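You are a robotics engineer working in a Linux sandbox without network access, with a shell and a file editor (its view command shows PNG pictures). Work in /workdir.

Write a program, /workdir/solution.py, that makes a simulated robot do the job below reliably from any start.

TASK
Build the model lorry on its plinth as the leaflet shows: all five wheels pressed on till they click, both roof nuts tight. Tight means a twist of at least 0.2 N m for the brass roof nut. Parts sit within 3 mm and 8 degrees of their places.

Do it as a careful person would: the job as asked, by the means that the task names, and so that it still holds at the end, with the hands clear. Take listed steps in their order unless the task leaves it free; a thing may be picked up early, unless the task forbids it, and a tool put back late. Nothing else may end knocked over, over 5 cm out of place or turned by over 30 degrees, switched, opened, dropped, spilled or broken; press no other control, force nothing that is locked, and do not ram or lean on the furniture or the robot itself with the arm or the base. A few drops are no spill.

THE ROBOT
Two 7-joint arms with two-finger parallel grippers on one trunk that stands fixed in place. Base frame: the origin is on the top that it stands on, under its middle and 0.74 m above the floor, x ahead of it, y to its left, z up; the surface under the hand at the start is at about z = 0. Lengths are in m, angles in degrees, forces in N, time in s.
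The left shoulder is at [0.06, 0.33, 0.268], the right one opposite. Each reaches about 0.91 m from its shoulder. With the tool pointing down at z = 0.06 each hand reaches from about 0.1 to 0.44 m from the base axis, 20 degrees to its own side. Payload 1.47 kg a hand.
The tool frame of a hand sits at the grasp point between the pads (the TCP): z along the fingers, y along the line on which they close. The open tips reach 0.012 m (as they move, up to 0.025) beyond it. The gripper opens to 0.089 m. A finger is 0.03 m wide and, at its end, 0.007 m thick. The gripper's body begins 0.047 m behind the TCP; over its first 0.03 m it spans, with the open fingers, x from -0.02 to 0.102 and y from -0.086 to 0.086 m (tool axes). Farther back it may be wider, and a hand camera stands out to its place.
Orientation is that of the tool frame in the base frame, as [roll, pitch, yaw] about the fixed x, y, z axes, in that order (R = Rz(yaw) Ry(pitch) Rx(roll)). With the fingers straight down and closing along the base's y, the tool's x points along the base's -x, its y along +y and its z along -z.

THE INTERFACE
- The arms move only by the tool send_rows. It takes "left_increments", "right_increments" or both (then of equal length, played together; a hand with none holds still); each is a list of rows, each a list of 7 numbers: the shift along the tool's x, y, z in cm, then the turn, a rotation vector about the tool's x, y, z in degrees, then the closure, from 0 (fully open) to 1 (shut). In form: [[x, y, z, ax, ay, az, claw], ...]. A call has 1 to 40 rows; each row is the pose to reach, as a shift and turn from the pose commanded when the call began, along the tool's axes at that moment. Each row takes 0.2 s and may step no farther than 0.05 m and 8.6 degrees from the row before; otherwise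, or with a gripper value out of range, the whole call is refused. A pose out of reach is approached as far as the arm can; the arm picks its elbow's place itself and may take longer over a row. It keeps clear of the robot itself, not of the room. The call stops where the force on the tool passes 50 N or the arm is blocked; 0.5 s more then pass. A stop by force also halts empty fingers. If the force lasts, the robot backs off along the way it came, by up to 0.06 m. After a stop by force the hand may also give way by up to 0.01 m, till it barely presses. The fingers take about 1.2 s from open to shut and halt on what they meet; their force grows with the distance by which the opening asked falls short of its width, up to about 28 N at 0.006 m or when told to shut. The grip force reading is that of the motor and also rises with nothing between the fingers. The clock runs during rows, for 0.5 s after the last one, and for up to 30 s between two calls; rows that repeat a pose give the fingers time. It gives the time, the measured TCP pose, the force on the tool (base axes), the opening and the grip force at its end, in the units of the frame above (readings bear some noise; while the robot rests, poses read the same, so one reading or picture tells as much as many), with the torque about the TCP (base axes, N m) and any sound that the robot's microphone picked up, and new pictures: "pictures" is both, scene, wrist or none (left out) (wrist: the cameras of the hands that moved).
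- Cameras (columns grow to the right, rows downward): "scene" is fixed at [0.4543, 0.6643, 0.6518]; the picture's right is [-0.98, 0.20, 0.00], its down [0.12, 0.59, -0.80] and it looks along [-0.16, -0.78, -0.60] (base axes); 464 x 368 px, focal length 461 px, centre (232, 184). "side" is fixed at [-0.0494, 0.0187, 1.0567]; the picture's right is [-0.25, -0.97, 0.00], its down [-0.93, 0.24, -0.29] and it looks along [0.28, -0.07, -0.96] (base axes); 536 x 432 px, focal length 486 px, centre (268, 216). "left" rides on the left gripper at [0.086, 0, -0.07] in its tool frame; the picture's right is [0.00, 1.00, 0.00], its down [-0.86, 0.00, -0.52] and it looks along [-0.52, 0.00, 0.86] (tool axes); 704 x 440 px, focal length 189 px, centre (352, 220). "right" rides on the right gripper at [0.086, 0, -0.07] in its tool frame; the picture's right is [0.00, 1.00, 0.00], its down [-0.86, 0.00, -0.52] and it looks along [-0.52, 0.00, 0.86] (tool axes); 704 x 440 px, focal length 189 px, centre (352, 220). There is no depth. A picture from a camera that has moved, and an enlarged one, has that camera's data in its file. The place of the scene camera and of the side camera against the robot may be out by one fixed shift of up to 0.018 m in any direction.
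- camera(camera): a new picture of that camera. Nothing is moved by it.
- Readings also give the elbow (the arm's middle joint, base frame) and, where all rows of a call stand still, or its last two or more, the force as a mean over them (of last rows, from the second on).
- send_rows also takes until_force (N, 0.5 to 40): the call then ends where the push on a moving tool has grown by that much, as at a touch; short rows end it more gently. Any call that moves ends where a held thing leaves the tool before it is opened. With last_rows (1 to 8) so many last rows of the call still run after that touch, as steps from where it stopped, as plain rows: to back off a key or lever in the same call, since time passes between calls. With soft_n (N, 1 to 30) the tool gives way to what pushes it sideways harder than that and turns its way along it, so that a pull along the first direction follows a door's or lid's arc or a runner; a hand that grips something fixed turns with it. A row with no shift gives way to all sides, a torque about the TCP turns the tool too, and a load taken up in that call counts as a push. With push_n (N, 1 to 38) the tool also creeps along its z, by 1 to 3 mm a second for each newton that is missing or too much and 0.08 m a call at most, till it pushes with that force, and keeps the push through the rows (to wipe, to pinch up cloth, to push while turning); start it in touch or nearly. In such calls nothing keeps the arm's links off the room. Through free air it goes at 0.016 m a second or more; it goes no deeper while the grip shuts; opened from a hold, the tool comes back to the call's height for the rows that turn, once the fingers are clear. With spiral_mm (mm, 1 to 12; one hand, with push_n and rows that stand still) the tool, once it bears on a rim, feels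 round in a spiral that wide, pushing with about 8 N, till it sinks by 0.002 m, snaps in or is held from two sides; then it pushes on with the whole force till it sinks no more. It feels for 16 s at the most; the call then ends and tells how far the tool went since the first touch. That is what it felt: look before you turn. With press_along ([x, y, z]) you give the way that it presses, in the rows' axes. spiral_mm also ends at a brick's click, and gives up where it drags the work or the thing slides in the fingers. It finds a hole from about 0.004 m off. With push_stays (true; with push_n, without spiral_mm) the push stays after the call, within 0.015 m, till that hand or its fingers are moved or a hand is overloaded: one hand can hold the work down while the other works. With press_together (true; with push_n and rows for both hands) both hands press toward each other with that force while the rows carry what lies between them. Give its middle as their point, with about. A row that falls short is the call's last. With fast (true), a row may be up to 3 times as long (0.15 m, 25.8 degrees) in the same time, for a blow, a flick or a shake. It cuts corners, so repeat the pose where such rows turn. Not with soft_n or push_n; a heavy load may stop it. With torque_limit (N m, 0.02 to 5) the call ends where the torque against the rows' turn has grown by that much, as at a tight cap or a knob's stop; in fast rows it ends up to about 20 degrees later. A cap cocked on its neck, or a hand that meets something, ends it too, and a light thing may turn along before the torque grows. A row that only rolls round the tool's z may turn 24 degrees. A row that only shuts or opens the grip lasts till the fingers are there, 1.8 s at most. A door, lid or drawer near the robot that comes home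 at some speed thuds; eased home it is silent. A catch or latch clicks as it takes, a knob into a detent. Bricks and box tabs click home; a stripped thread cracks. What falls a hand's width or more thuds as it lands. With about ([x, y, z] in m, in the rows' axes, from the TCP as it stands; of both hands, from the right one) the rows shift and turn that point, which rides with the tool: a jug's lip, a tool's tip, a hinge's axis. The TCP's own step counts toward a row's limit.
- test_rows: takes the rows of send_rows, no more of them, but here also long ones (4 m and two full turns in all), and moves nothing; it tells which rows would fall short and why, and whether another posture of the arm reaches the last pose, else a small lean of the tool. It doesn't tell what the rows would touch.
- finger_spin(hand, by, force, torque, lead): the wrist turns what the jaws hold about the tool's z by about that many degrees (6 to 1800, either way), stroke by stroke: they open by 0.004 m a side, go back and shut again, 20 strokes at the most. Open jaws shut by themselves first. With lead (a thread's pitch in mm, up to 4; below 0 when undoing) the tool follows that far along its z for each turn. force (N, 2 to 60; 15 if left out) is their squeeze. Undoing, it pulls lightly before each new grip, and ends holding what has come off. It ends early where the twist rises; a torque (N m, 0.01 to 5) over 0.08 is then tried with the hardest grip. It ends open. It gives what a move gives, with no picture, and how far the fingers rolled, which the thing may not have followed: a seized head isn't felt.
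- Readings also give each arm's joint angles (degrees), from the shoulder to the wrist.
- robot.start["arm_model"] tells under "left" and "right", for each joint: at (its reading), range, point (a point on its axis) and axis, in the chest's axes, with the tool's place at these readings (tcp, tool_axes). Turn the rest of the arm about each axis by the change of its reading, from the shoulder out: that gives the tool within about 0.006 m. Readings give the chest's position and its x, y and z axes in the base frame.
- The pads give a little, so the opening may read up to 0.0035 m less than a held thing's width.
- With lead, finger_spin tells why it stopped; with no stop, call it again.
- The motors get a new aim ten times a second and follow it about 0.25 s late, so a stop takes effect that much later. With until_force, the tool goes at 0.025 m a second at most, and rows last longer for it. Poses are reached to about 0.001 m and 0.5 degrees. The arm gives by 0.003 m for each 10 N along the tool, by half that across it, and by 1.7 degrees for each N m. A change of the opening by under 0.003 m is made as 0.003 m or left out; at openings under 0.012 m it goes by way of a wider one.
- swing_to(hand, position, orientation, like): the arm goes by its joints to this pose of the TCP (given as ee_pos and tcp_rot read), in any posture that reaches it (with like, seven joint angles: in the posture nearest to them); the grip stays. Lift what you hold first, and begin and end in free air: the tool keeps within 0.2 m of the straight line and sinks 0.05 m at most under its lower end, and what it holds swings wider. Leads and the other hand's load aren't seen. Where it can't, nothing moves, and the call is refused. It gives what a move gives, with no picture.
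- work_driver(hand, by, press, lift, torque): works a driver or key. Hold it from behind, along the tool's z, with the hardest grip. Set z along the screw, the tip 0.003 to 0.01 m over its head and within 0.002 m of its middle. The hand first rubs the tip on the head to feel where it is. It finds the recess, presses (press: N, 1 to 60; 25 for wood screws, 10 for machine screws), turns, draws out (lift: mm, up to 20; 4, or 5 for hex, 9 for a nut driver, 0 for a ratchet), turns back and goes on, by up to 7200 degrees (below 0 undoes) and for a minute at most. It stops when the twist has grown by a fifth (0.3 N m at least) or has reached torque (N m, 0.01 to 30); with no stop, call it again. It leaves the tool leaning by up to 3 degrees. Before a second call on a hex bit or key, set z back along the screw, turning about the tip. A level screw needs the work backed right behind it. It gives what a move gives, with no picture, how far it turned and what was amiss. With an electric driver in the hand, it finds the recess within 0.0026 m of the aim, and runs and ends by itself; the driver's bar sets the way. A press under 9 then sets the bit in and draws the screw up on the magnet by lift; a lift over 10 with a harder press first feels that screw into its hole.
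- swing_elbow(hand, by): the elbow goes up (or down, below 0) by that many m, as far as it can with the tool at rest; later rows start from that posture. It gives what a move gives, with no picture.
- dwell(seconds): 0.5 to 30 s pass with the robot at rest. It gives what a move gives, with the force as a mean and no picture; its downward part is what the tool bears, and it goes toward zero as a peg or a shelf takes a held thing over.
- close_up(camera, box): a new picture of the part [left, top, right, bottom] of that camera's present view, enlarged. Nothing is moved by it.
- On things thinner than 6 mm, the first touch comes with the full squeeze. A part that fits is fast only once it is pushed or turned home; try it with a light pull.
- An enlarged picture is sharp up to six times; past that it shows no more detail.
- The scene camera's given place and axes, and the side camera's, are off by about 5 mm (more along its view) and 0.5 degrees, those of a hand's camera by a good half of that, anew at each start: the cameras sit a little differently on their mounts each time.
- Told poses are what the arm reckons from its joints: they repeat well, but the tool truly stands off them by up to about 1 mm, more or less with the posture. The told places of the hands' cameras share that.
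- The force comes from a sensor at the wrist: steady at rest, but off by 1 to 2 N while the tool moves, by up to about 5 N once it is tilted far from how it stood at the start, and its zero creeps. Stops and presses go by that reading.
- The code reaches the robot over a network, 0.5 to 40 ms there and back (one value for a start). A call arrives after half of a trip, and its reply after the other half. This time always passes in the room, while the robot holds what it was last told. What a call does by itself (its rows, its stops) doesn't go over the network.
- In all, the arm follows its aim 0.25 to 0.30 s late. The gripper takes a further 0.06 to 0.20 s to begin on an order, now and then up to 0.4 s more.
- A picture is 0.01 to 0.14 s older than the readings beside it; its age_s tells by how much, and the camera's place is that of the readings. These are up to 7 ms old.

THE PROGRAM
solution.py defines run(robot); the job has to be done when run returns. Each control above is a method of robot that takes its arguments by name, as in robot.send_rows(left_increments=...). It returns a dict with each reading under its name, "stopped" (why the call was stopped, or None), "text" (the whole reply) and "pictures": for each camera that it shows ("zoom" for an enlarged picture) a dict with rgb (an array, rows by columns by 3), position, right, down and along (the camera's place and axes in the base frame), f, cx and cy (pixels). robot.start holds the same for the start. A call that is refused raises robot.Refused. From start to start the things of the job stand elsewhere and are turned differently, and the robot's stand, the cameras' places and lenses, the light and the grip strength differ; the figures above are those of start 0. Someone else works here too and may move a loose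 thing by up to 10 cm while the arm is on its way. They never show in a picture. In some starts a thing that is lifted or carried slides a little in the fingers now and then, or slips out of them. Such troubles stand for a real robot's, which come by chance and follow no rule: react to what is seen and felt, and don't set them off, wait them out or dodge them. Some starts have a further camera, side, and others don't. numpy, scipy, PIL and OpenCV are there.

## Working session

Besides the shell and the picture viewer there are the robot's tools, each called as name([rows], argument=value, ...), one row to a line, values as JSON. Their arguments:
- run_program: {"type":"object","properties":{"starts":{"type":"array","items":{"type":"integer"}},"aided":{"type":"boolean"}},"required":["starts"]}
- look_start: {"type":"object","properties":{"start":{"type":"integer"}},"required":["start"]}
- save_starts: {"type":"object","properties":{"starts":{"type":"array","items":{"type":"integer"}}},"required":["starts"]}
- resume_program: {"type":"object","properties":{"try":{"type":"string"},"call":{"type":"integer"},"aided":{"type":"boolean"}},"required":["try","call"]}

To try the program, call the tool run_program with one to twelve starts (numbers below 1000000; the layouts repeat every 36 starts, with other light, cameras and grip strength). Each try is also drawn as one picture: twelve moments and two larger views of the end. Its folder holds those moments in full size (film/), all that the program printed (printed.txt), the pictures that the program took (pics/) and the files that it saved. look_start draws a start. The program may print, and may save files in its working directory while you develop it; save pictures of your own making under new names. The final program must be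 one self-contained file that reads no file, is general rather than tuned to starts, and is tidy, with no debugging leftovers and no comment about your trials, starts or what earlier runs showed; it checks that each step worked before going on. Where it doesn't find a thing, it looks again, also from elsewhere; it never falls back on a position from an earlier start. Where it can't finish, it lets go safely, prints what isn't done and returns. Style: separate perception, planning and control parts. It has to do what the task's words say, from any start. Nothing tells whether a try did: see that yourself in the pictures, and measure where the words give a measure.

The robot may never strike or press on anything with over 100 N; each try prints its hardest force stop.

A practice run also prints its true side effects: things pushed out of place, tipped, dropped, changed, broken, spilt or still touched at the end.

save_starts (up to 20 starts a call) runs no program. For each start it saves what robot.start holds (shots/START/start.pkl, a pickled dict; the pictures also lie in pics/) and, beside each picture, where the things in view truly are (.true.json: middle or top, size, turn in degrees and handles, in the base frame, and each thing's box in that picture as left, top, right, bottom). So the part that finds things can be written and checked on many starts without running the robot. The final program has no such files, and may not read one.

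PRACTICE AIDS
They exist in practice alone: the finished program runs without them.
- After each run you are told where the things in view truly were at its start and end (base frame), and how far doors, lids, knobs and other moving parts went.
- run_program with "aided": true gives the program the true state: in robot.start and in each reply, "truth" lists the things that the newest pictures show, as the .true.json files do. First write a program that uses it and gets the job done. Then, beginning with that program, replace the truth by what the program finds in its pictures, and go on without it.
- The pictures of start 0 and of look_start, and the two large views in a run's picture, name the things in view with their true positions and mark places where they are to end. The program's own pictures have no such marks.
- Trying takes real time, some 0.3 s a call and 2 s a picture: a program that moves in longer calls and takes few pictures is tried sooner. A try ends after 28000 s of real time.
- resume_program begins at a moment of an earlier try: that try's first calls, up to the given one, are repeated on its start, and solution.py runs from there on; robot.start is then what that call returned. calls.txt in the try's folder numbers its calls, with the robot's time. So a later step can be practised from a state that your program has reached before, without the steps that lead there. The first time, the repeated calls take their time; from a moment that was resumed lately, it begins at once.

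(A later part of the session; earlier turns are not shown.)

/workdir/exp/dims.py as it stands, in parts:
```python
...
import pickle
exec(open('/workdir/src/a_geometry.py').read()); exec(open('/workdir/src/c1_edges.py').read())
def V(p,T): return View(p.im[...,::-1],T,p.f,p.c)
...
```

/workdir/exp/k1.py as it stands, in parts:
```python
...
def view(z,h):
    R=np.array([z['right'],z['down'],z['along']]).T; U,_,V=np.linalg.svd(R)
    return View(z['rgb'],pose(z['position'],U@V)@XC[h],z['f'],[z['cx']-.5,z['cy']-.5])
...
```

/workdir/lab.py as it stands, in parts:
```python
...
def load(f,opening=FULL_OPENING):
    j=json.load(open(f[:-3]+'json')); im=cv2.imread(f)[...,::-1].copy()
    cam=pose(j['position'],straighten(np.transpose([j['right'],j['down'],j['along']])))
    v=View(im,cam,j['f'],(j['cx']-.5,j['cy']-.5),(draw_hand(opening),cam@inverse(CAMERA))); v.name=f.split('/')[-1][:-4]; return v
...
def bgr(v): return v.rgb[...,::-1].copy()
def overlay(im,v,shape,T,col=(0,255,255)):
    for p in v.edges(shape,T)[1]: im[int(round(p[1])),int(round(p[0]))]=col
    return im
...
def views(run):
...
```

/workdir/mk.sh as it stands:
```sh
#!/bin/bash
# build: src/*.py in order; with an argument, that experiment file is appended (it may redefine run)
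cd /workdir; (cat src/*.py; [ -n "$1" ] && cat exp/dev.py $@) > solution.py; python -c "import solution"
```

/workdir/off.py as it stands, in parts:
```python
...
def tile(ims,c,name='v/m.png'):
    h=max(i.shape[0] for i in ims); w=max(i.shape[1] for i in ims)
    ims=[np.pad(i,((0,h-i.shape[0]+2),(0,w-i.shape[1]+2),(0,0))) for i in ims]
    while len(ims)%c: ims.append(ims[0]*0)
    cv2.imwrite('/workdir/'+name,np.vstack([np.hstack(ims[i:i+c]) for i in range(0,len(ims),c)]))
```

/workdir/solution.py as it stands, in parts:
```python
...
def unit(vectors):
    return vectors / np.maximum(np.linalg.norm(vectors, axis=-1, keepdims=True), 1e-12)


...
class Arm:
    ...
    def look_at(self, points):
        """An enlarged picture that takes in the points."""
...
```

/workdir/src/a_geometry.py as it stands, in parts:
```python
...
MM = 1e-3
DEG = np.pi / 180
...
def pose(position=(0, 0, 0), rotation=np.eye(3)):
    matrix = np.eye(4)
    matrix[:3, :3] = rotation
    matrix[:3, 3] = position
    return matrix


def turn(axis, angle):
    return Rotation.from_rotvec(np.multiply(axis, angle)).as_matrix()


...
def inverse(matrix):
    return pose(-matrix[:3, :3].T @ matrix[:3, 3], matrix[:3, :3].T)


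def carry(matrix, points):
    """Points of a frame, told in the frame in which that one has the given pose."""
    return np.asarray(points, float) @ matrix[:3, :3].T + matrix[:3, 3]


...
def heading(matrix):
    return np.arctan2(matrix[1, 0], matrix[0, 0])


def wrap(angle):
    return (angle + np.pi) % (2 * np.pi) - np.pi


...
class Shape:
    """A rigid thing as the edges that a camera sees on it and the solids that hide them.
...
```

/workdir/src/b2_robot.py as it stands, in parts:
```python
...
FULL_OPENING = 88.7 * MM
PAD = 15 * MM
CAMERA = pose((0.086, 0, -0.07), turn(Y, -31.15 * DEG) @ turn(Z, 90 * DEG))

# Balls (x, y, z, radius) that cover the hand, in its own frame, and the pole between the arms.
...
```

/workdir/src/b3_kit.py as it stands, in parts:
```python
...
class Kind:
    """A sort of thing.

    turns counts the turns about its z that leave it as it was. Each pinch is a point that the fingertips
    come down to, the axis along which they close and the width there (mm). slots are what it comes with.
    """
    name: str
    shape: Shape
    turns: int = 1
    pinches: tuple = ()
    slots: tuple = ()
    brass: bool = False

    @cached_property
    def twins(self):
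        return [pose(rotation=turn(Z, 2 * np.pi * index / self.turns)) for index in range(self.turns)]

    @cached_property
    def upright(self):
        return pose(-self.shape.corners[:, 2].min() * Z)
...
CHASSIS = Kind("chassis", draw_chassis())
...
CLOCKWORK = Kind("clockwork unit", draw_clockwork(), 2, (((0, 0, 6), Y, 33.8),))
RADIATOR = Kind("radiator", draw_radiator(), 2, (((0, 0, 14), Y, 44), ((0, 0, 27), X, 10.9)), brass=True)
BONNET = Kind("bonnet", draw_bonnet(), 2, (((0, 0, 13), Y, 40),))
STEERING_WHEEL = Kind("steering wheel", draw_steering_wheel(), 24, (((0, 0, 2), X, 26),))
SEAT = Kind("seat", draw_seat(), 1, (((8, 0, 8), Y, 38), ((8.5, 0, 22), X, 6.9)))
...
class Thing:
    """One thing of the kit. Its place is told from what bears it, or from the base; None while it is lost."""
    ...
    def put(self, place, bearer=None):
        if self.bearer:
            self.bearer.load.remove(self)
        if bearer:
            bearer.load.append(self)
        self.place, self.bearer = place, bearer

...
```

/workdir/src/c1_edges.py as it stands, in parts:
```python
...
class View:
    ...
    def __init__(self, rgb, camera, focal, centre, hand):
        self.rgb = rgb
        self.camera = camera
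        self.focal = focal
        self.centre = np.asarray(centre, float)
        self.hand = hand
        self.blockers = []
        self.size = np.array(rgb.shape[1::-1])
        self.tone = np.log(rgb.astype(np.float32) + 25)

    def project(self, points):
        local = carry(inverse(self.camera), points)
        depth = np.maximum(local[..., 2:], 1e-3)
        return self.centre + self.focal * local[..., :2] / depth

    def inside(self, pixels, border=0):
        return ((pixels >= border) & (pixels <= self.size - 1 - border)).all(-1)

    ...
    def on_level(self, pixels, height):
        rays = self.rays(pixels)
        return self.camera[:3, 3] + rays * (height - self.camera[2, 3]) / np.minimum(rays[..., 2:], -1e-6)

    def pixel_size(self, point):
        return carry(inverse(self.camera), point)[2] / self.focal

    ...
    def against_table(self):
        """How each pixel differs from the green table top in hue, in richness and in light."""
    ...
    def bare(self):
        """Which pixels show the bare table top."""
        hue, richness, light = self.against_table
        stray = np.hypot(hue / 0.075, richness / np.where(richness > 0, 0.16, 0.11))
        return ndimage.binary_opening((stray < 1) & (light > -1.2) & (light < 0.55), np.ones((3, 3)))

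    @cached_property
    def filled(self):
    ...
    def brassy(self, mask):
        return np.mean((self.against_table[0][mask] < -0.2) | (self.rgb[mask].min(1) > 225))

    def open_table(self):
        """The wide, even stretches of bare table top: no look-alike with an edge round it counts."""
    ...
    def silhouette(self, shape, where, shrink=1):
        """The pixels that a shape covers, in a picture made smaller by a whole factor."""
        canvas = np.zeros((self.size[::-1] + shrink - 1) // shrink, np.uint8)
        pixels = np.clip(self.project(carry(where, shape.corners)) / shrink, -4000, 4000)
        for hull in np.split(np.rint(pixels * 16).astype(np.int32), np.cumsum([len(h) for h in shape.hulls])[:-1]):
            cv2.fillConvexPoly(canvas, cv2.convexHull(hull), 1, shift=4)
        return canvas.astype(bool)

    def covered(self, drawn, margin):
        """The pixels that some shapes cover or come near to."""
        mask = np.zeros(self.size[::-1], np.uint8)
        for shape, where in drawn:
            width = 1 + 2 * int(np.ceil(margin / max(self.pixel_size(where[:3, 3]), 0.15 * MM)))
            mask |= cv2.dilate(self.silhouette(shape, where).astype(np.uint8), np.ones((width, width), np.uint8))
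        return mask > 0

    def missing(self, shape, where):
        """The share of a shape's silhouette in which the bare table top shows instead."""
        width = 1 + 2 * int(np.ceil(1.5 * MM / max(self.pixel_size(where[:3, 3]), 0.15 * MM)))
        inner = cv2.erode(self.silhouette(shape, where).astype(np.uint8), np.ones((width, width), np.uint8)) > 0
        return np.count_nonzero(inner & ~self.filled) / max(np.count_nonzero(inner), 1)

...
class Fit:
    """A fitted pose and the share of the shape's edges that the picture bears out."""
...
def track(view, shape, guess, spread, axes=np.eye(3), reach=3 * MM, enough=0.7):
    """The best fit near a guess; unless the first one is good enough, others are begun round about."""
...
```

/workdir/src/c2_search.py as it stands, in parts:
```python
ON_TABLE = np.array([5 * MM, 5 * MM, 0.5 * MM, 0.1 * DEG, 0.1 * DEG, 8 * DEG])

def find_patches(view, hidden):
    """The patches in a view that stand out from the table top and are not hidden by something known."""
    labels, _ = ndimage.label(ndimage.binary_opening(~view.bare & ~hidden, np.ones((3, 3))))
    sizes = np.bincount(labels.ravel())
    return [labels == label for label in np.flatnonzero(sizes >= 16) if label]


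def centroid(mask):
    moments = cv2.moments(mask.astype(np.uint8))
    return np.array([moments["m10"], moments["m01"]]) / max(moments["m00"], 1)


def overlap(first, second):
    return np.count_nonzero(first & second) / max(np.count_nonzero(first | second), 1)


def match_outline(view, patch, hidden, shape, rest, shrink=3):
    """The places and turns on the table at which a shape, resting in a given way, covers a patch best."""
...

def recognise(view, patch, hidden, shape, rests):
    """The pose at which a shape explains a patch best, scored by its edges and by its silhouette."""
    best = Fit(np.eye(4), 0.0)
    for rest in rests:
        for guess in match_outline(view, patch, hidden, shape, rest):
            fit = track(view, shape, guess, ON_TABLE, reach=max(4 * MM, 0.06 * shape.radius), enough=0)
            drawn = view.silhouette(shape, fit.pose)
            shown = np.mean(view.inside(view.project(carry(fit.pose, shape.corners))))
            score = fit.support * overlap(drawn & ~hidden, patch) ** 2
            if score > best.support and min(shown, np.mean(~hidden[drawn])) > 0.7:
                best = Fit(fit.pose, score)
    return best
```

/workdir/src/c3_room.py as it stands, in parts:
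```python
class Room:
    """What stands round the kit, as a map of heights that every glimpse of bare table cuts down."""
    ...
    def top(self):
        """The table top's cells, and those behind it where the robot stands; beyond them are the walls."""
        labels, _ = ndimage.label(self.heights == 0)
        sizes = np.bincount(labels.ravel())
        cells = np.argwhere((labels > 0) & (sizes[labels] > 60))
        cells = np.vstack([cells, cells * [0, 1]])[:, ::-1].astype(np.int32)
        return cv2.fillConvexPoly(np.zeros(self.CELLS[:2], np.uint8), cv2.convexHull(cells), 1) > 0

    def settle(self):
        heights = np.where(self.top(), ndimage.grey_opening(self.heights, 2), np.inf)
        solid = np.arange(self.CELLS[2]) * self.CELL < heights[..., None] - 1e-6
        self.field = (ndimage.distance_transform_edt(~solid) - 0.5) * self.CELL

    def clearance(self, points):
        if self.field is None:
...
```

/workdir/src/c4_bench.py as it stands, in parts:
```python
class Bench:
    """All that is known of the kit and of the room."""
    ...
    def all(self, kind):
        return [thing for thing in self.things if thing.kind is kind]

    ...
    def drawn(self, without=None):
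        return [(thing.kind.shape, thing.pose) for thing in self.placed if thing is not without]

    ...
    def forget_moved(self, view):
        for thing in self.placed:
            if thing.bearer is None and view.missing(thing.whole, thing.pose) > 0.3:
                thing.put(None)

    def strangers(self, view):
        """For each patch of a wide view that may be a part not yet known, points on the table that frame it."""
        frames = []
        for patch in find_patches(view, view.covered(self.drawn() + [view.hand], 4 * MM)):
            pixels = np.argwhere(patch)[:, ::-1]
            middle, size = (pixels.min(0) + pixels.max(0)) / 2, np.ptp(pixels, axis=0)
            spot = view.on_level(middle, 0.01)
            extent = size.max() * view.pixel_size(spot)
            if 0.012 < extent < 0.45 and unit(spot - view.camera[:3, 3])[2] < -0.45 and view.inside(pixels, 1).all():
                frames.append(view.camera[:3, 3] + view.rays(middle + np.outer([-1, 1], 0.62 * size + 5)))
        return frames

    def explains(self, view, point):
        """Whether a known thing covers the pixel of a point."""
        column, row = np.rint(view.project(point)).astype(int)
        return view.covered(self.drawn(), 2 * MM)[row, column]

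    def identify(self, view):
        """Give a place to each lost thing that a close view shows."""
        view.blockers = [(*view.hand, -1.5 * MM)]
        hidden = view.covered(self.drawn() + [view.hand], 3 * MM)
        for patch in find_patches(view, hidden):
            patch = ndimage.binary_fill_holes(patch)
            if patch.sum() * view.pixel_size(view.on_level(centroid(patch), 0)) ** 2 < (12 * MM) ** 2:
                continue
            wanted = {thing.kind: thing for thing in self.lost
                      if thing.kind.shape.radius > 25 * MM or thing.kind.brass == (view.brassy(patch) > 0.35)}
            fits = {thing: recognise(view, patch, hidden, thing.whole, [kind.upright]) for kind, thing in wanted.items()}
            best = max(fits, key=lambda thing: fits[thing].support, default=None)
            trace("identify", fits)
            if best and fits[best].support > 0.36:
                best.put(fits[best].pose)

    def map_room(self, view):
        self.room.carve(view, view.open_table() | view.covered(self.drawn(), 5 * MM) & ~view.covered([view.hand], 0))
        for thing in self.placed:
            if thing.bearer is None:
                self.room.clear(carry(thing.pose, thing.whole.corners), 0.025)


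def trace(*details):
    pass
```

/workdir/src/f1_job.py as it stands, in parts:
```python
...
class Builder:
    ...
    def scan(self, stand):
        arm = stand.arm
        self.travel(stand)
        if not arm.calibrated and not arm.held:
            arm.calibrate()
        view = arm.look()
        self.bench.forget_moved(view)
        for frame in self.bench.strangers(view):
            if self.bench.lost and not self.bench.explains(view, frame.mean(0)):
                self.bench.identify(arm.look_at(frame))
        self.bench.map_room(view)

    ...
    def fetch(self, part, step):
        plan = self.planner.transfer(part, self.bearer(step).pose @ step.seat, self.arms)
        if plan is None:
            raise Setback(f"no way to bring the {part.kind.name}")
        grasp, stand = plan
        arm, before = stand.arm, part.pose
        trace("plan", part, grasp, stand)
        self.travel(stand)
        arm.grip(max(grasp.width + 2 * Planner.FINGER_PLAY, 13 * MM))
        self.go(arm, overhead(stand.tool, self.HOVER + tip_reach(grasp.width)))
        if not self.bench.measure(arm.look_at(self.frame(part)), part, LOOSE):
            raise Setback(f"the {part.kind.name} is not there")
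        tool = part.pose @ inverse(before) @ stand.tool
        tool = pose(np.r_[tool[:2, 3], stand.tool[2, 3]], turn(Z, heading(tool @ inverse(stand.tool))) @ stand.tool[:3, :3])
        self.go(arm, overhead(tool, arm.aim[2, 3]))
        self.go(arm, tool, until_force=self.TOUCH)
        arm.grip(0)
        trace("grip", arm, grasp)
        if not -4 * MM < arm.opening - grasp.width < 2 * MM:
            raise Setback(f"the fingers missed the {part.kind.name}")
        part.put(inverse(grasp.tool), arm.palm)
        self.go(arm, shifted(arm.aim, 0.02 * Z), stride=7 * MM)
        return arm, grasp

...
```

run_program(starts=[0])

```text
start 0: the program ran to its end; ended at 83 s after 79 calls; force stops 0; side effects: none; picture: runs/017_start0/film.png
truly, at the start (base frame, m): lorry chassis middle [0.337, -0.117, 0.067], turned -72.0 degrees; small clockwork unit middle [0.314, 0.139, 0.019], turned -55.0 degrees; teal bonnet middle [0.391, 0.124, 0.016], turned 150.0 degrees; brass radiator middle [0.444, 0.222, 0.021], turned 47.0 degrees; red cab seat middle [0.261, 0.249, 0.02], turned 74.0 degrees; cream cab roof middle [0.573, -0.429, 0.005], turned 75.0 degrees; wooden load bed middle [0.443, -0.483, 0.025], turned -22.0 degrees; teal sideboard middle [0.284, -0.322, 0.024], turned -97.0 degrees; teal sideboard middle [0.32, -0.326, 0.024], turned -97.0 degrees; cream tailboard middle [0.356, -0.331, 0.024], turned -97.0 degrees; lorry wheel middle [0.136, 0.125, 0.026], turned -95.0 degrees; lorry wheel middle [0.13, 0.049, 0.026], turned -95.0 degrees; lorry wheel middle [0.182, 0.121, 0.026], turned -95.0 degrees; lorry wheel middle [0.175, 0.045, 0.026], turned -95.0 degrees; steering wheel middle [0.151, -0.14, 0.005], turned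 17.0 degrees; brass roof nut middle [0.274, -0.514, 0.007], turned -177.0 degrees
truly, at the end (base frame, m): lorry chassis middle [0.337, -0.117, 0.067], turned -72.0 degrees; small clockwork unit middle [0.314, 0.139, 0.019], turned -55.0 degrees; teal bonnet middle [0.391, 0.124, 0.016], turned 150.0 degrees; brass radiator middle [0.444, 0.222, 0.021], turned 47.0 degrees; red cab seat middle [0.261, 0.249, 0.02], turned 74.0 degrees; cream cab roof middle [0.573, -0.429, 0.005], turned 75.0 degrees; wooden load bed middle [0.443, -0.483, 0.025], turned -22.0 degrees; teal sideboard middle [0.284, -0.322, 0.024], turned -97.0 degrees; teal sideboard middle [0.32, -0.326, 0.024], turned -97.0 degrees; cream tailboard middle [0.356, -0.331, 0.024], turned -97.0 degrees; lorry wheel middle [0.136, 0.125, 0.026], turned -95.0 degrees; lorry wheel middle [0.13, 0.049, 0.026], turned -95.0 degrees; lorry wheel middle [0.182, 0.121, 0.026], turned -95.0 degrees; lorry wheel middle [0.175, 0.045, 0.026], turned -95.0 degrees; steering wheel middle [0.151, -0.14, 0.005], turned 17.0 degrees; brass roof nut middle [0.274, -0.514, 0.007], turned -177.0 degrees
    self.travel(stand)
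    ~~~~~~~~~~~^^^^^^^
  File "solution.py", line 1360, in travel
    self.fly(stand.arm, stand.above)
    ~~~~~~~~^^^^^^^^^^^^^^^^^^^^^^^^
  File "solution.py", line 1350, in fly
    raise Setback(f"no way for the {arm.side} arm")
<run_path>.Setback: no way for the right arm

fitted 0
```

```bash
cd /workdir && ls runs/017_start0; grep -v '^ *\(File\|self\|~\|\^\)' $(find runs/017_start0 -name log.txt) | head -60; cat > exp/vroom.py <<'EOF'
from lab import *
import dev_tools as D
run=sys.argv[1]; d=D.states(run)['end']; b=D.bench(d)
h=b.room.heights; top=b.room.top(); im=cv2.applyColorMap((h/0.28*255).astype(np.uint8),cv2.COLORMAP_JET); im[~top]//=3
S=5; im=cv2.resize(im,None,fx=S,fy=S,interpolation=cv2.INTER_NEAREST)
for s,w in b.drawn():
    p=(carry(w,s.corners)-Room.CORNER)[:,1::-1]/Room.CELL*S+S/2; cv2.polylines(im,[cv2.convexHull(p.astype(np.int32))],True,(255,255,255),1)
for x,y in((.06,.33),(.06,-.33),(0,0)): cv2.circle(im,(int((y+1.25)/Room.CELL*S),int((x+.45)/Room.CELL*S)),20,(0,0,0),2)
cv2.imwrite('v/m.png',im[::-1,::-1])
EOF
cat > dev_tools.py <<'EOF'
from lab import *
def states(run): return pickle.load(open(glob.glob(f'/workdir/runs/{run}/**/states.pkl',recursive=True)[0],'rb'))
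def bench(d,palms=None):
    b=Bench(); T=b.things+(palms or [Thing(Kind('hand',Shape())) for _ in range(2)])
    for t,(place,i) in zip(T,d['things']): t.put(place,None if i is None else T[i])
    if 'heights' in d: b.room.heights=d['heights'].copy()
    return b
EOF
python -m exp.vroom 017_start0
```

```text
calls.txt
film
film.png
first.pkl
log.txt
pics
printed.txt
solution.py
states.pkl
views.pkl
4 mount [-1.2 -3.5  0.4 -0.   0.   0.1] 0.93
6   identify [(0.53, 'wheel rack'), (0.09, 'load bed')]
6   identify [(0.41, 'load bed'), (0.11, 'board rack')]
7   identify [(0.67, 'clockwork unit'), (0.18, 'seat')]
7   identify [(0.67, 'bonnet'), (0.08, 'seat')]
8   identify [(0.65, 'radiator'), (0.09, 'seat')]
21   identify [(0.4, 'nut'), (0.0, 'seat')]
36   identify [(0.44, 'nut'), (0.0, 'seat')]
36   identify [(0.72, 'nut'), (0.0, 'seat')]
42 mount [-1.6 -1.6  1.5 -0.   0.1  0.3] 0.95
45   identify [(0.6, 'roof'), (0.0, 'seat')]
46   identify [(0.57, 'nut'), (0.0, 'seat')]
47   identify [(0.65, 'board rack'), (0.0, 'seat')]
48   identify [(0.27, 'chassis'), (0.0, 'seat')]
49   identify [(0.56, 'steering wheel'), (0.0, 'seat')]
56   identify [(0.24, 'chassis'), (0.0, 'seat')]
70   identify [(0.41, 'chassis'), (0.0, 'seat')]
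79 Traceback (most recent call last):
    try: (main if 'main' in globals() else Builder.build)(b)
    b.survey(); say('lost',[t.kind.name for t in b.bench.lost])
    raise Setback(f"no way for the {arm.side} arm")
<run_path>.Setback: no way for the right arm

79 END real 231 fitted 0
```

View /workdir/v/m.png

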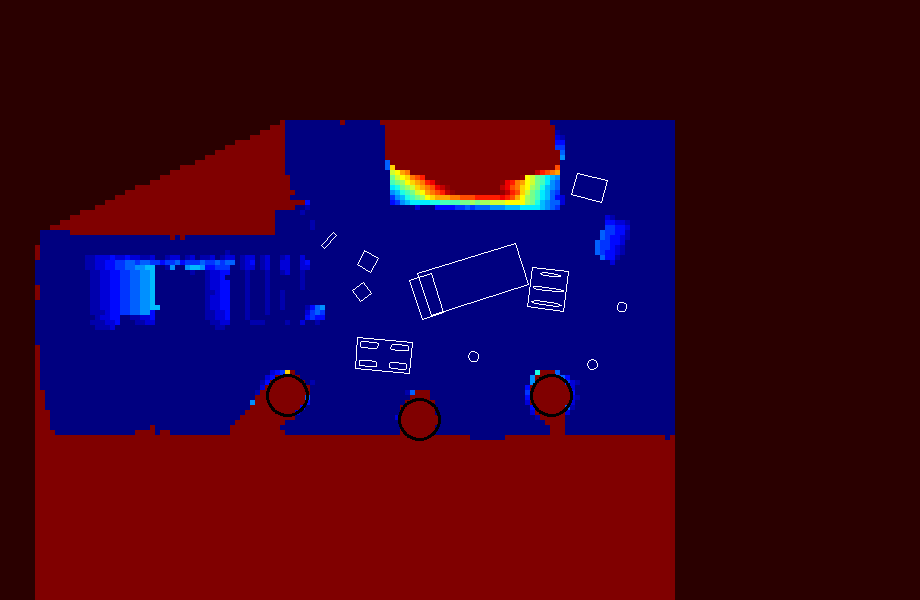

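```bash
cd /workdir && cat > exp/vmask.py <<'EOF'
from lab import *
V=views(sys.argv[1]); print([(v.d['call'],v.name[4:]) for v in V]) if len(sys.argv)<3 else 0
ims=[]
for v in V:
    if str(v.d['call']) in sys.argv[2:]:
        im=bgr(v); c,_=cv2.findContours((~v.bare).astype(np.uint8),cv2.RETR_LIST,cv2.CHAIN_APPROX_NONE); cv2.drawContours(im,c,-1,(0,0,255),1)
        cv2.putText(im,str(v.d['call']),(5,20),0,.7,(0,255,255),2); ims.append(im)
if ims: tile(ims,2)
EOF
python -m exp.vmask 017_start0;  python -m exp.vmask 017_start0 5 6 21 36 48 70
```

```text
[(4, 'zoom'), (5, 'left'), (6, 'zoom'), (7, 'zoom'), (8, 'zoom'), (9, 'zoom'), (10, 'zoom'), (11, 'zoom'), (12, 'zoom'), (13, 'zoom'), (14, 'zoom'), (15, 'zoom'), (16, 'zoom'), (17, 'zoom'), (19, 'left'), (20, 'zoom'), (21, 'zoom'), (22, 'zoom'), (23, 'zoom'), (24, 'zoom'), (25, 'zoom'), (26, 'zoom'), (27, 'zoom'), (28, 'zoom'), (29, 'zoom'), (30, 'zoom'), (31, 'zoom'), (32, 'zoom'), (33, 'zoom'), (35, 'left'), (36, 'zoom'), (37, 'zoom'), (38, 'zoom'), (42, 'zoom'), (43, 'right'), (44, 'zoom'), (45, 'zoom'), (46, 'zoom'), (47, 'zoom'), (48, 'zoom'), (49, 'zoom'), (50, 'zoom'), (51, 'zoom'), (52, 'zoom'), (54, 'right'), (55, 'zoom'), (56, 'zoom'), (57, 'zoom'), (59, 'right'), (60, 'zoom'), (61, 'zoom'), (63, 'right'), (64, 'zoom'), (66, 'right'), (67, 'zoom'), (68, 'zoom'), (69, 'zoom'), (70, 'zoom'), (71, 'zoom'), (72, 'zoom'), (73, 'zoom'), (75, 'right'), (76, 'zoom'), (77, 'zoom'), (78, 'zoom'), (79, 'zoom')]
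```

View /workdir/v/m.png

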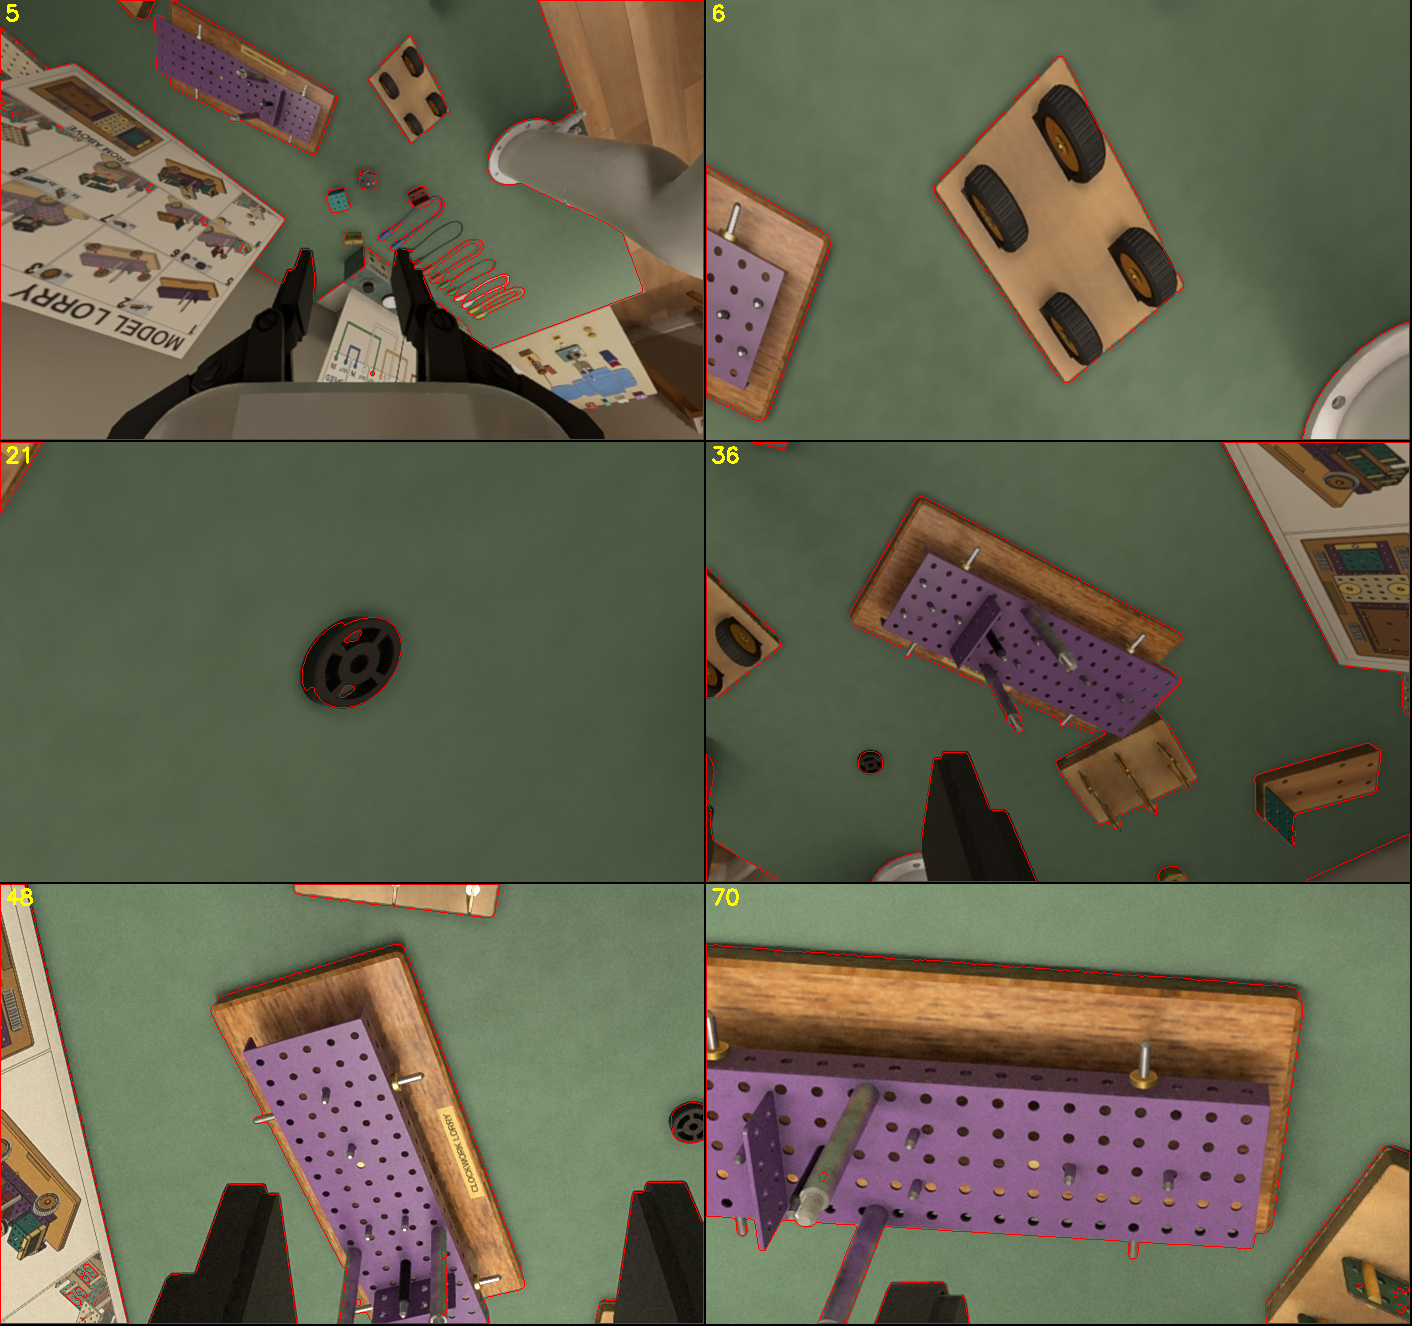

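```bash
cd /workdir && cat > exp/m13.py <<'EOF'
from lab import *
V={v.d['call']:v for v in views('017_start0')}
for c,pts in ((21,[(350,222),(330,200)]),(48,[(300,200),(330,300),(250,150)]),(70,[(400,220),(300,160)]),(36,[(330,200),(260,150),(370,280)]),(5,[(200,60),(310,120)])):
    h,r,l=V[c].against_table
    print(c,[(round(h[y,x],2),round(r[y,x],2),round(l[y,x],2)) for x,y in pts].__repr__().replace('np.float64','').replace('np.float32',''))
for c in (46,8):
    v=V[c]; h,r,l=v.against_table; p=max(find_patches(v,v.covered([v.hand],0)),key=lambda p:-np.linalg.norm(centroid(p)-[352,220]))
    print(c,np.percentile(h[p],[10,50,90]),np.percentile(r[p],[10,50,90]),np.percentile(l[p],[10,50,90]))
ims=[]
for c in (5,19,35,43,54,59):
    v=V[c]; h,r,l=v.against_table; im=bgr(v); im[(r<-0.55)&(np.abs(h)<0.22)&(l>-1.6)]=(255,0,255); ims.append(im[:300])
tile(ims,2)
EOF
python -m exp.m13
```

```text
21 [((-0.2), (-0.15), (-1.3)), ((-0.22), (-0.21), (-1.07))]
48 [((-0.1), (-0.68), (-0.14)), ((-0.1), (-0.74), (-0.21)), ((-0.56), (-0.07), (0.03))]
70 [((-0.12), (-0.7), (-0.3)), ((-0.61), (-0.08), (-0.65))]
36 [((-0.14), (-0.38), (-0.26)), ((-0.17), (-0.69), (-0.08)), ((-0.66), (0.04), (-0.17))]
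5 [((-0.2), (-0.79), (-0.42)), ((-0.14), (-0.52), (0.01))]
46 [-0.5571 -0.5053 -0.316 ] [0.1202 0.1858 0.3216] [-0.3865  0.4696  0.5321]
8 [-1.1563  0.0561  0.6227] [-0.5324 -0.4585 -0.1591] [-1.9282 -0.635  -0.0982]
```

View /workdir/v/m.png

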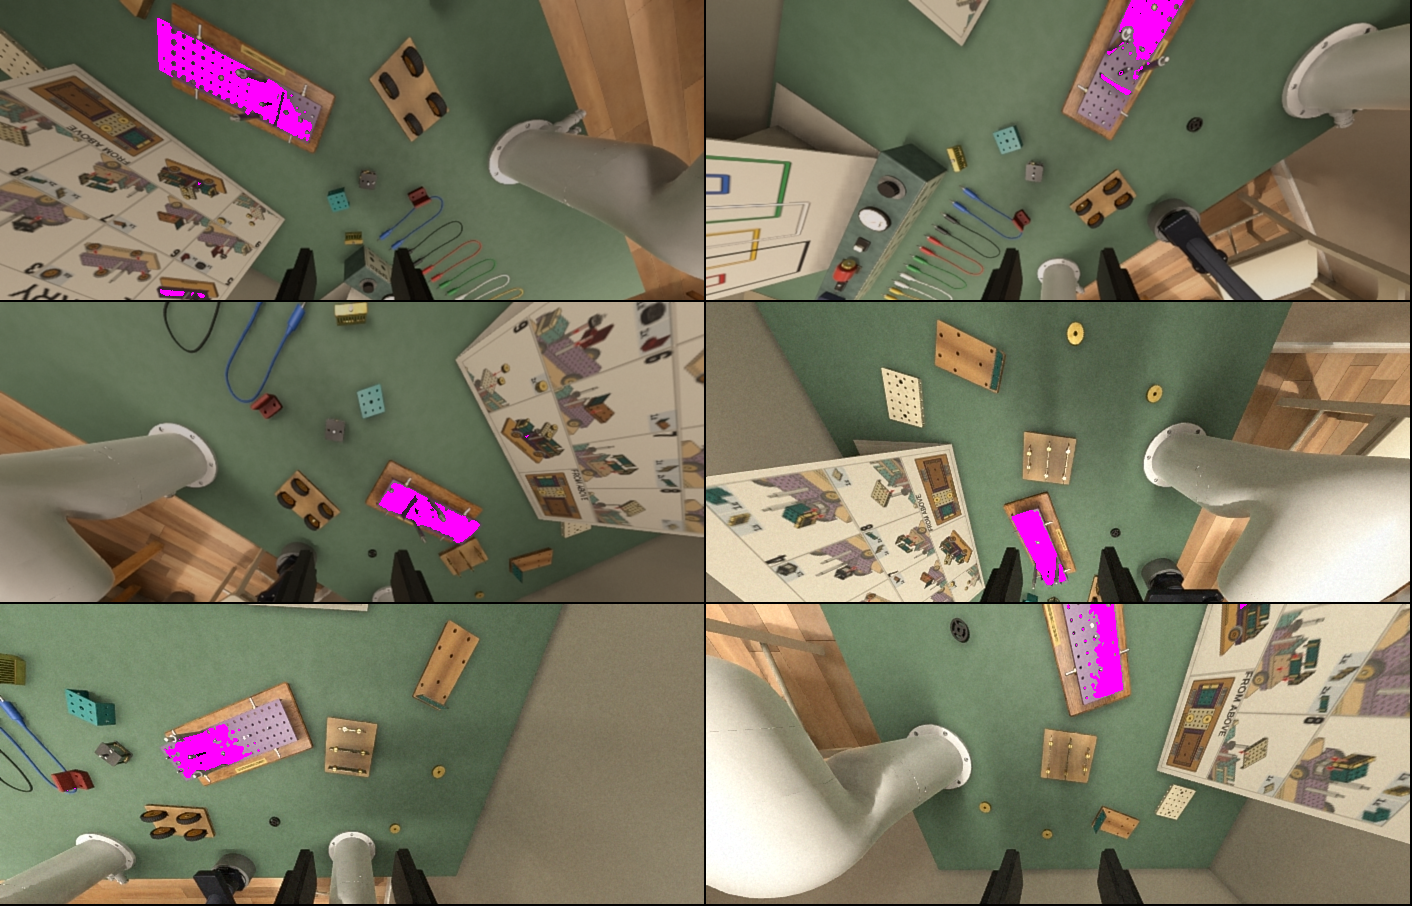

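```bash
cd /workdir && cat > exp/m13.py <<'EOF'
from lab import *
V={v.d['call']:v for v in views('017_start0')}
sh=Thing(CHASSIS).whole; ims=[]
for c in (48,55,56,57):
    v=V[c]; hid=v.covered([v.hand],3*MM); v.blockers=[(*v.hand,-1.5*MM)]
    p=ndimage.binary_fill_holes(max(find_patches(v,hid),key=lambda p:p[150:290,250:450].sum())); t=time.time()
    G=match_outline(v,p,hid,sh,CHASSIS.upright); t1=time.time()-t; im=bgr(v)
    for g in G:
        f=track(v,sh,g,ON_TABLE,reach=8*MM,enough=0)
        print(c,g[:2,3]*1000,heading(g)/DEG,'->',f.pose[:3,3]*1000,heading(f.pose)/DEG,f.support,overlap(v.silhouette(sh,f.pose)&~hid,p),round(t1,2),round(time.time()-t,2)); overlay(im,v,sh,f.pose) if g is G[0] else 0
    ims.append(im)
tile(ims,2)
EOF
python -m exp.m13
```

```text
48 [ 338.2598 -132.0688] 108.0 -> [ 341.6977 -129.3304   55.8445] 107.52929625913545 0.5356287546945709 0.8970540452723925 0.07 0.23
48 [ 338.252  -133.6644] -72.00000000000003 -> [ 339.1857 -129.9865   55.9006] -70.68493940964214 0.2904383470127322 0.8705245793467502 0.07 0.37
56 [ 338.4343 -118.7498] -72.00000000000003 -> [ 337.3805 -116.4256   56.3388] -72.44467901130008 0.8316801129681507 0.981100992530441 0.05 0.19
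56 [ 338.3842 -118.5966] 108.0 -> [ 337.3962 -116.398    56.2584] 107.55090579913545 0.5801791674152551 0.9785639702720963 0.05 0.36
```

```bash
cd /workdir && python - <<'EOF'
s=open('src/c1_edges.py').read()
s=s.replace('''        return np.mean((self.against_table[0][mask] < -0.2) | (self.rgb[mask].min(1) > 225))

    def open_table(self):''','''        hue, richness, light = self.against_table
        return np.mean(((richness - hue > 0.35) | (light > 0.4))[mask]) > 0.4

    @cached_property
    def open_table(self):''')
open('src/c1_edges.py','w').write(s)
s=open('src/c2_search.py').read()
a=s.index('def find_patches'); b=s.index('def centroid')
s=s[:a]+'''def find_patches(view, hidden):
    """The whole patches in a view that stand out from the table top, less thin cords and what is hidden."""
    scale = view.pixel_size(view.on_level(view.size / 2, 0))
    brush = cv2.getStructuringElement(cv2.MORPH_ELLIPSE, (1 + 2 * int(np.clip(3.2 * MM / scale, 2, 12)),) * 2)
    solid = ~view.bare & ~hidden
    holes, _ = ndimage.label(~solid)
    solid |= (np.bincount(holes.ravel()) * scale**2 < (9 * MM) ** 2)[holes]
    labels, count = ndimage.label(cv2.morphologyEx(solid.astype(np.uint8), cv2.MORPH_OPEN, brush))
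    cut = np.r_[labels[0], labels[-1], labels[:, 0], labels[:, -1]]
    return [labels == label for label in range(1, count + 1) if label not in cut]


'''+s[b:]
a=s.index('def recognise')
s=s[:a]+'''def recognise(view, patch, hidden, shape, rests):
    """The pose at which a shape explains a patch best, scored by its edges and by its silhouette."""
    def judge(guess, enough):
        fit = track(view, shape, guess, ON_TABLE, reach=max(4 * MM, 0.06 * shape.radius), enough=enough)
        drawn = view.silhouette(shape, fit.pose)
        shown = drawn.any() and np.mean(hidden[drawn]) < 0.25
        return Fit(fit.pose, shown * fit.support * overlap(drawn & ~hidden, patch) ** 2)

    fits = [judge(guess, 0) for rest in rests for guess in match_outline(view, patch, hidden, shape, rest)]
    fits += [judge(fit.pose, 0.7) for fit in fits if fit.support > 0.25 and shape.radius > 0.06]
    return max(fits, key=lambda fit: fit.support, default=Fit(np.eye(4), 0.0))
'''
open('src/c2_search.py','w').write(s)
s=open('src/c4_bench.py').read()
s=s.replace('''            if thing.bearer is None and view.missing(thing.whole, thing.pose) > 0.3:
                thing.put(None)''','''            if thing.bearer is None:
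                drawn = view.silhouette(thing.whole, thing.pose)
                if np.count_nonzero(drawn & view.open_table) > 0.3 * max(np.count_nonzero(drawn), 30):
                    trace("forgot", thing.kind.name)
                    thing.put(None)''')
s=s.replace(" and unit(spot - view.camera[:3, 3])[2] < -0.45 and view.inside(pixels, 1).all():"," and unit(spot - view.camera[:3, 3])[2] < -0.55:")
s=s.replace('''            wanted = {thing.kind: thing for thing in self.lost
                      if thing.kind.shape.radius > 25 * MM or thing.kind.brass == (view.brassy(patch) > 0.35)}''','''            wanted = {thing.kind: thing for thing in self.lost if thing.kind.brass in (None, view.brassy(patch))}''')
s=s.replace("> 0.36:","> 0.42:").replace("view.open_table() |","view.open_table |")
s=s.replace('''        for thing in self.placed:
            if thing.bearer is None:
                self.room.clear''','''        for thing in self.placed:
            if thing.bearer is None:
                self.room.clear''')
open('src/c4_bench.py','w').write(s)
s=open('src/b3_kit.py').read()
s=s.replace("    brass: bool = False","    brass: bool | None = None").replace("((0, 0, 27), X, 10.9)), brass=True)","((0, 0, 27), X, 10.9)))").replace("24, (((0, 0, 2), X, 26),))","24, (((0, 0, 2), X, 26),), brass=False)")
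s=s.replace("slots are what it comes with.\n","slots are what it comes with.\n    brass is set for kinds that only their colour tells apart.\n")
open('src/b3_kit.py','w').write(s)
s=open('src/c3_room.py').read()
s=s.replace('''    def settle(self):
        heights = np.where(self.top(), ndimage.grey_opening(self.heights, 2), np.inf)
''','''    def settle(self):
        """Work out how far each place is from the room. Where the robot stands there is nothing but the robot."""
        robot = np.linalg.norm(self.spots[:, :, None] - FEET, axis=-1).min(-1) < 0.1
        heights = np.where(robot | (self.spots[..., 0] < 0.03), 0, ndimage.grey_opening(self.heights, 2))
        heights = np.where(self.top(), heights, np.inf)
''')
open('src/c3_room.py','w').write(s)
s=open('src/b2_robot.py').read()
s=s.replace("PAD = 15 * MM\n","PAD = 15 * MM\nFEET = np.array([(0, 0, 0), (0.06, 0.33, 0), (0.06, -0.33, 0)])\n")
open('src/b2_robot.py','w').write(s)
s=open('src/f1_job.py').read()
s=s.replace('''        for frame in self.bench.strangers(view):
            if self.bench.lost and not self.bench.explains(view, frame.mean(0)):
                self.bench.identify(arm.look_at(frame))
''','''        closer = []
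        for frame in self.bench.strangers(view):
            done = any(each.focal > 3 * view.focal and each.inside(each.project(frame)).all() for each in closer)
            if self.bench.lost and not done and not self.bench.explains(view, frame.mean(0)):
                closer.append(arm.look_at(frame))
                self.bench.identify(closer[-1])
''')
open('src/f1_job.py','w').write(s)
EOF
./mk.sh; cat > exp/replay.py <<'EOF'
from lab import *
import solution
def tr(tag,*a):
    if tag=='identify':
        r=sorted(((round(float(f.support),2),t.kind.name) for t,f in a[0].items()),reverse=True)[:2]
        if r and r[0][0]>.2: print('   ',cur,r)
    else: print(tag,a)
solution.trace=tr
b=Bench(); t0=time.time()
for v in views(sys.argv[1]):
    cur=v.d['call']
    if 'zoom' in v.name:
        if abs(v.d['opening']-.05)>1 or b.lost: b.identify(v)
    else: b.forget_moved(v); print(cur,'frames',len(b.strangers(v)),round(time.time()-t0,1))
print('lost',[t.kind.name for t in b.lost],round(time.time()-t0,1))
for t in b.placed: print(t.kind.name,(t.middle*1000).round(1),round(heading(t.pose)/DEG,1))
EOF
python -m exp.replay 017_start0
```

```text
    4 [(0.54, 'radiator'), (0.29, 'seat')]
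5 frames 6 2.8
    6 [(0.53, 'wheel rack'), (0.09, 'load bed')]
    7 [(0.67, 'clockwork unit'), (0.18, 'seat')]
    7 [(0.67, 'bonnet'), (0.08, 'seat')]
    8 [(0.57, 'seat'), (0.0, 'roof')]
19 frames 8 12.3
    21 [(0.48, 'steering wheel'), (0.0, 'roof')]
35 frames 2 17.6
    36 [(0.66, 'load bed'), (0.13, 'roof')]
    37 [(0.53, 'nut'), (0.0, 'roof')]
43 frames 4 19.6
    45 [(0.6, 'roof'), (0.0, 'nut')]
    46 [(0.58, 'nut'), (0.0, 'chassis')]
    47 [(0.66, 'board rack'), (0.0, 'chassis')]
54 frames 2 23.3
    56 [(0.8, 'chassis')]
59 frames 0 25.2
63 frames 0 25.3
66 frames 4 25.4
75 frames 2 25.5
lost [] 25.5
chassis [ 337.4 -116.4   66.3] -72.4
wheel rack [155.   84.3   7.5] 85.2
wheel [174.7  44.5  27. ] 85.2
wheel [128.9  48.4  27.1] 85.2
wheel [181.1 120.2  27. ] 85.2
wheel [135.3 124.1  27. ] 85.2
board rack [ 320.8 -327.     9.5] -97.3
sideboard [ 285.1 -322.5   25.2] -97.3
sideboard [ 320.8 -327.    25.2] -97.3
tailboard [ 356.5 -331.6   25.2] -97.3
clockwork unit [313.2 138.7  17.5] 124.9
radiator [444.8 224.7  21.1] -132.5
bonnet [390.1 123.8  14.7] -30.2
steering wheel [ 151.  -141.7    4. ] 0.0
seat [259.7 248.   20.5] 74.8
load bed [ 445.  -483.9   24.2] -21.9
roof [ 574.2 -429.7    5.5] 74.8
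nut [ 132.7 -437.7    6.4] 30.0
nut [ 276.6 -511.9    6.6] -0.0
```

```bash
cd /workdir && python - <<'EOF'
s=open('src/c2_search.py').read()
s=s.replace('''    def judge(guess, enough):
        fit = track(view, shape, guess, ON_TABLE, reach=max(4 * MM, 0.06 * shape.radius), enough=enough)
''','''    def judge(guess, enough):
        fit = track(view, shape, guess, ON_TABLE, reach=max(4 * MM, 0.06 * shape.radius), enough=enough)
        fit.pose = slid(guess, fit.pose)
''')
open('src/c2_search.py','w').write(s)
s=open('src/a_geometry.py').read()
s=s.replace('''def wrap(angle)''','''def slid(matrix, toward):
    """A pose slid and turned on the level, and no more, to be like another."""
    return pose(np.r_[toward[:2, 3], matrix[2, 3]], turn(Z, heading(toward @ inverse(matrix))) @ matrix[:3, :3])


def wrap(angle)''')
open('src/a_geometry.py','w').write(s)
s=open('src/f1_job.py').read()
s=s.replace('''        tool = part.pose @ inverse(before) @ stand.tool
        tool = pose(np.r_[tool[:2, 3], stand.tool[2, 3]], turn(Z, heading(tool @ inverse(stand.tool))) @ stand.tool[:3, :3])
''','''        tool = slid(before, part.pose) @ inverse(before) @ stand.tool
''')
open('src/f1_job.py','w').write(s)
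EOF
echo "" > exp/j0.py; ./mk.sh exp/j0.py
```

```text
(no output)
```

run_program(starts=[0])

```text
start 0: the program ran to its end; ended at 35 s after 34 calls; force stops 0; side effects: none; picture: runs/018_start0/film.png
truly, at the start (base frame, m): lorry chassis middle [0.337, -0.117, 0.067], turned -72.0 degrees; small clockwork unit middle [0.314, 0.139, 0.019], turned -55.0 degrees; teal bonnet middle [0.391, 0.124, 0.016], turned 150.0 degrees; brass radiator middle [0.444, 0.222, 0.021], turned 47.0 degrees; red cab seat middle [0.261, 0.249, 0.02], turned 74.0 degrees; cream cab roof middle [0.573, -0.429, 0.005], turned 75.0 degrees; wooden load bed middle [0.443, -0.483, 0.025], turned -22.0 degrees; teal sideboard middle [0.284, -0.322, 0.024], turned -97.0 degrees; teal sideboard middle [0.32, -0.326, 0.024], turned -97.0 degrees; cream tailboard middle [0.356, -0.331, 0.024], turned -97.0 degrees; lorry wheel middle [0.136, 0.125, 0.026], turned -95.0 degrees; lorry wheel middle [0.13, 0.049, 0.026], turned -95.0 degrees; lorry wheel middle [0.182, 0.121, 0.026], turned -95.0 degrees; lorry wheel middle [0.175, 0.045, 0.026], turned -95.0 degrees; steering wheel middle [0.151, -0.14, 0.005], turned 17.0 degrees; brass roof nut middle [0.274, -0.514, 0.007], turned -177.0 degrees
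truly, at the end (base frame, m): lorry chassis middle [0.337, -0.117, 0.067], turned -72.0 degrees; small clockwork unit middle [0.314, 0.139, 0.019], turned -55.0 degrees; teal bonnet middle [0.391, 0.124, 0.016], turned 150.0 degrees; brass radiator middle [0.444, 0.222, 0.021], turned 47.0 degrees; red cab seat middle [0.261, 0.249, 0.02], turned 74.0 degrees; cream cab roof middle [0.573, -0.429, 0.005], turned 75.0 degrees; wooden load bed middle [0.443, -0.483, 0.025], turned -22.0 degrees; teal sideboard middle [0.284, -0.322, 0.024], turned -97.0 degrees; teal sideboard middle [0.32, -0.326, 0.024], turned -97.0 degrees; cream tailboard middle [0.356, -0.331, 0.024], turned -97.0 degrees; lorry wheel middle [0.136, 0.125, 0.026], turned -95.0 degrees; lorry wheel middle [0.13, 0.049, 0.026], turned -95.0 degrees; lorry wheel middle [0.182, 0.121, 0.026], turned -95.0 degrees; lorry wheel middle [0.175, 0.045, 0.026], turned -95.0 degrees; steering wheel middle [0.151, -0.14, 0.005], turned 17.0 degrees; brass roof nut middle [0.274, -0.514, 0.007], turned -177.0 degrees
)
    ~~~~~~~~~~~~~~^^^^^^
  File "solution.py", line 1544, in carry_out
    arm, grasp = self.fetch(part, step)
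                 ~~~~~~~~~~^^^^^^^^^^^^
  File "solution.py", line 1415, in fetch
    raise Setback(f"no way to bring the {part.kind.name}")
<run_path>.Setback: no way to bring the wheel

fitted 0
```

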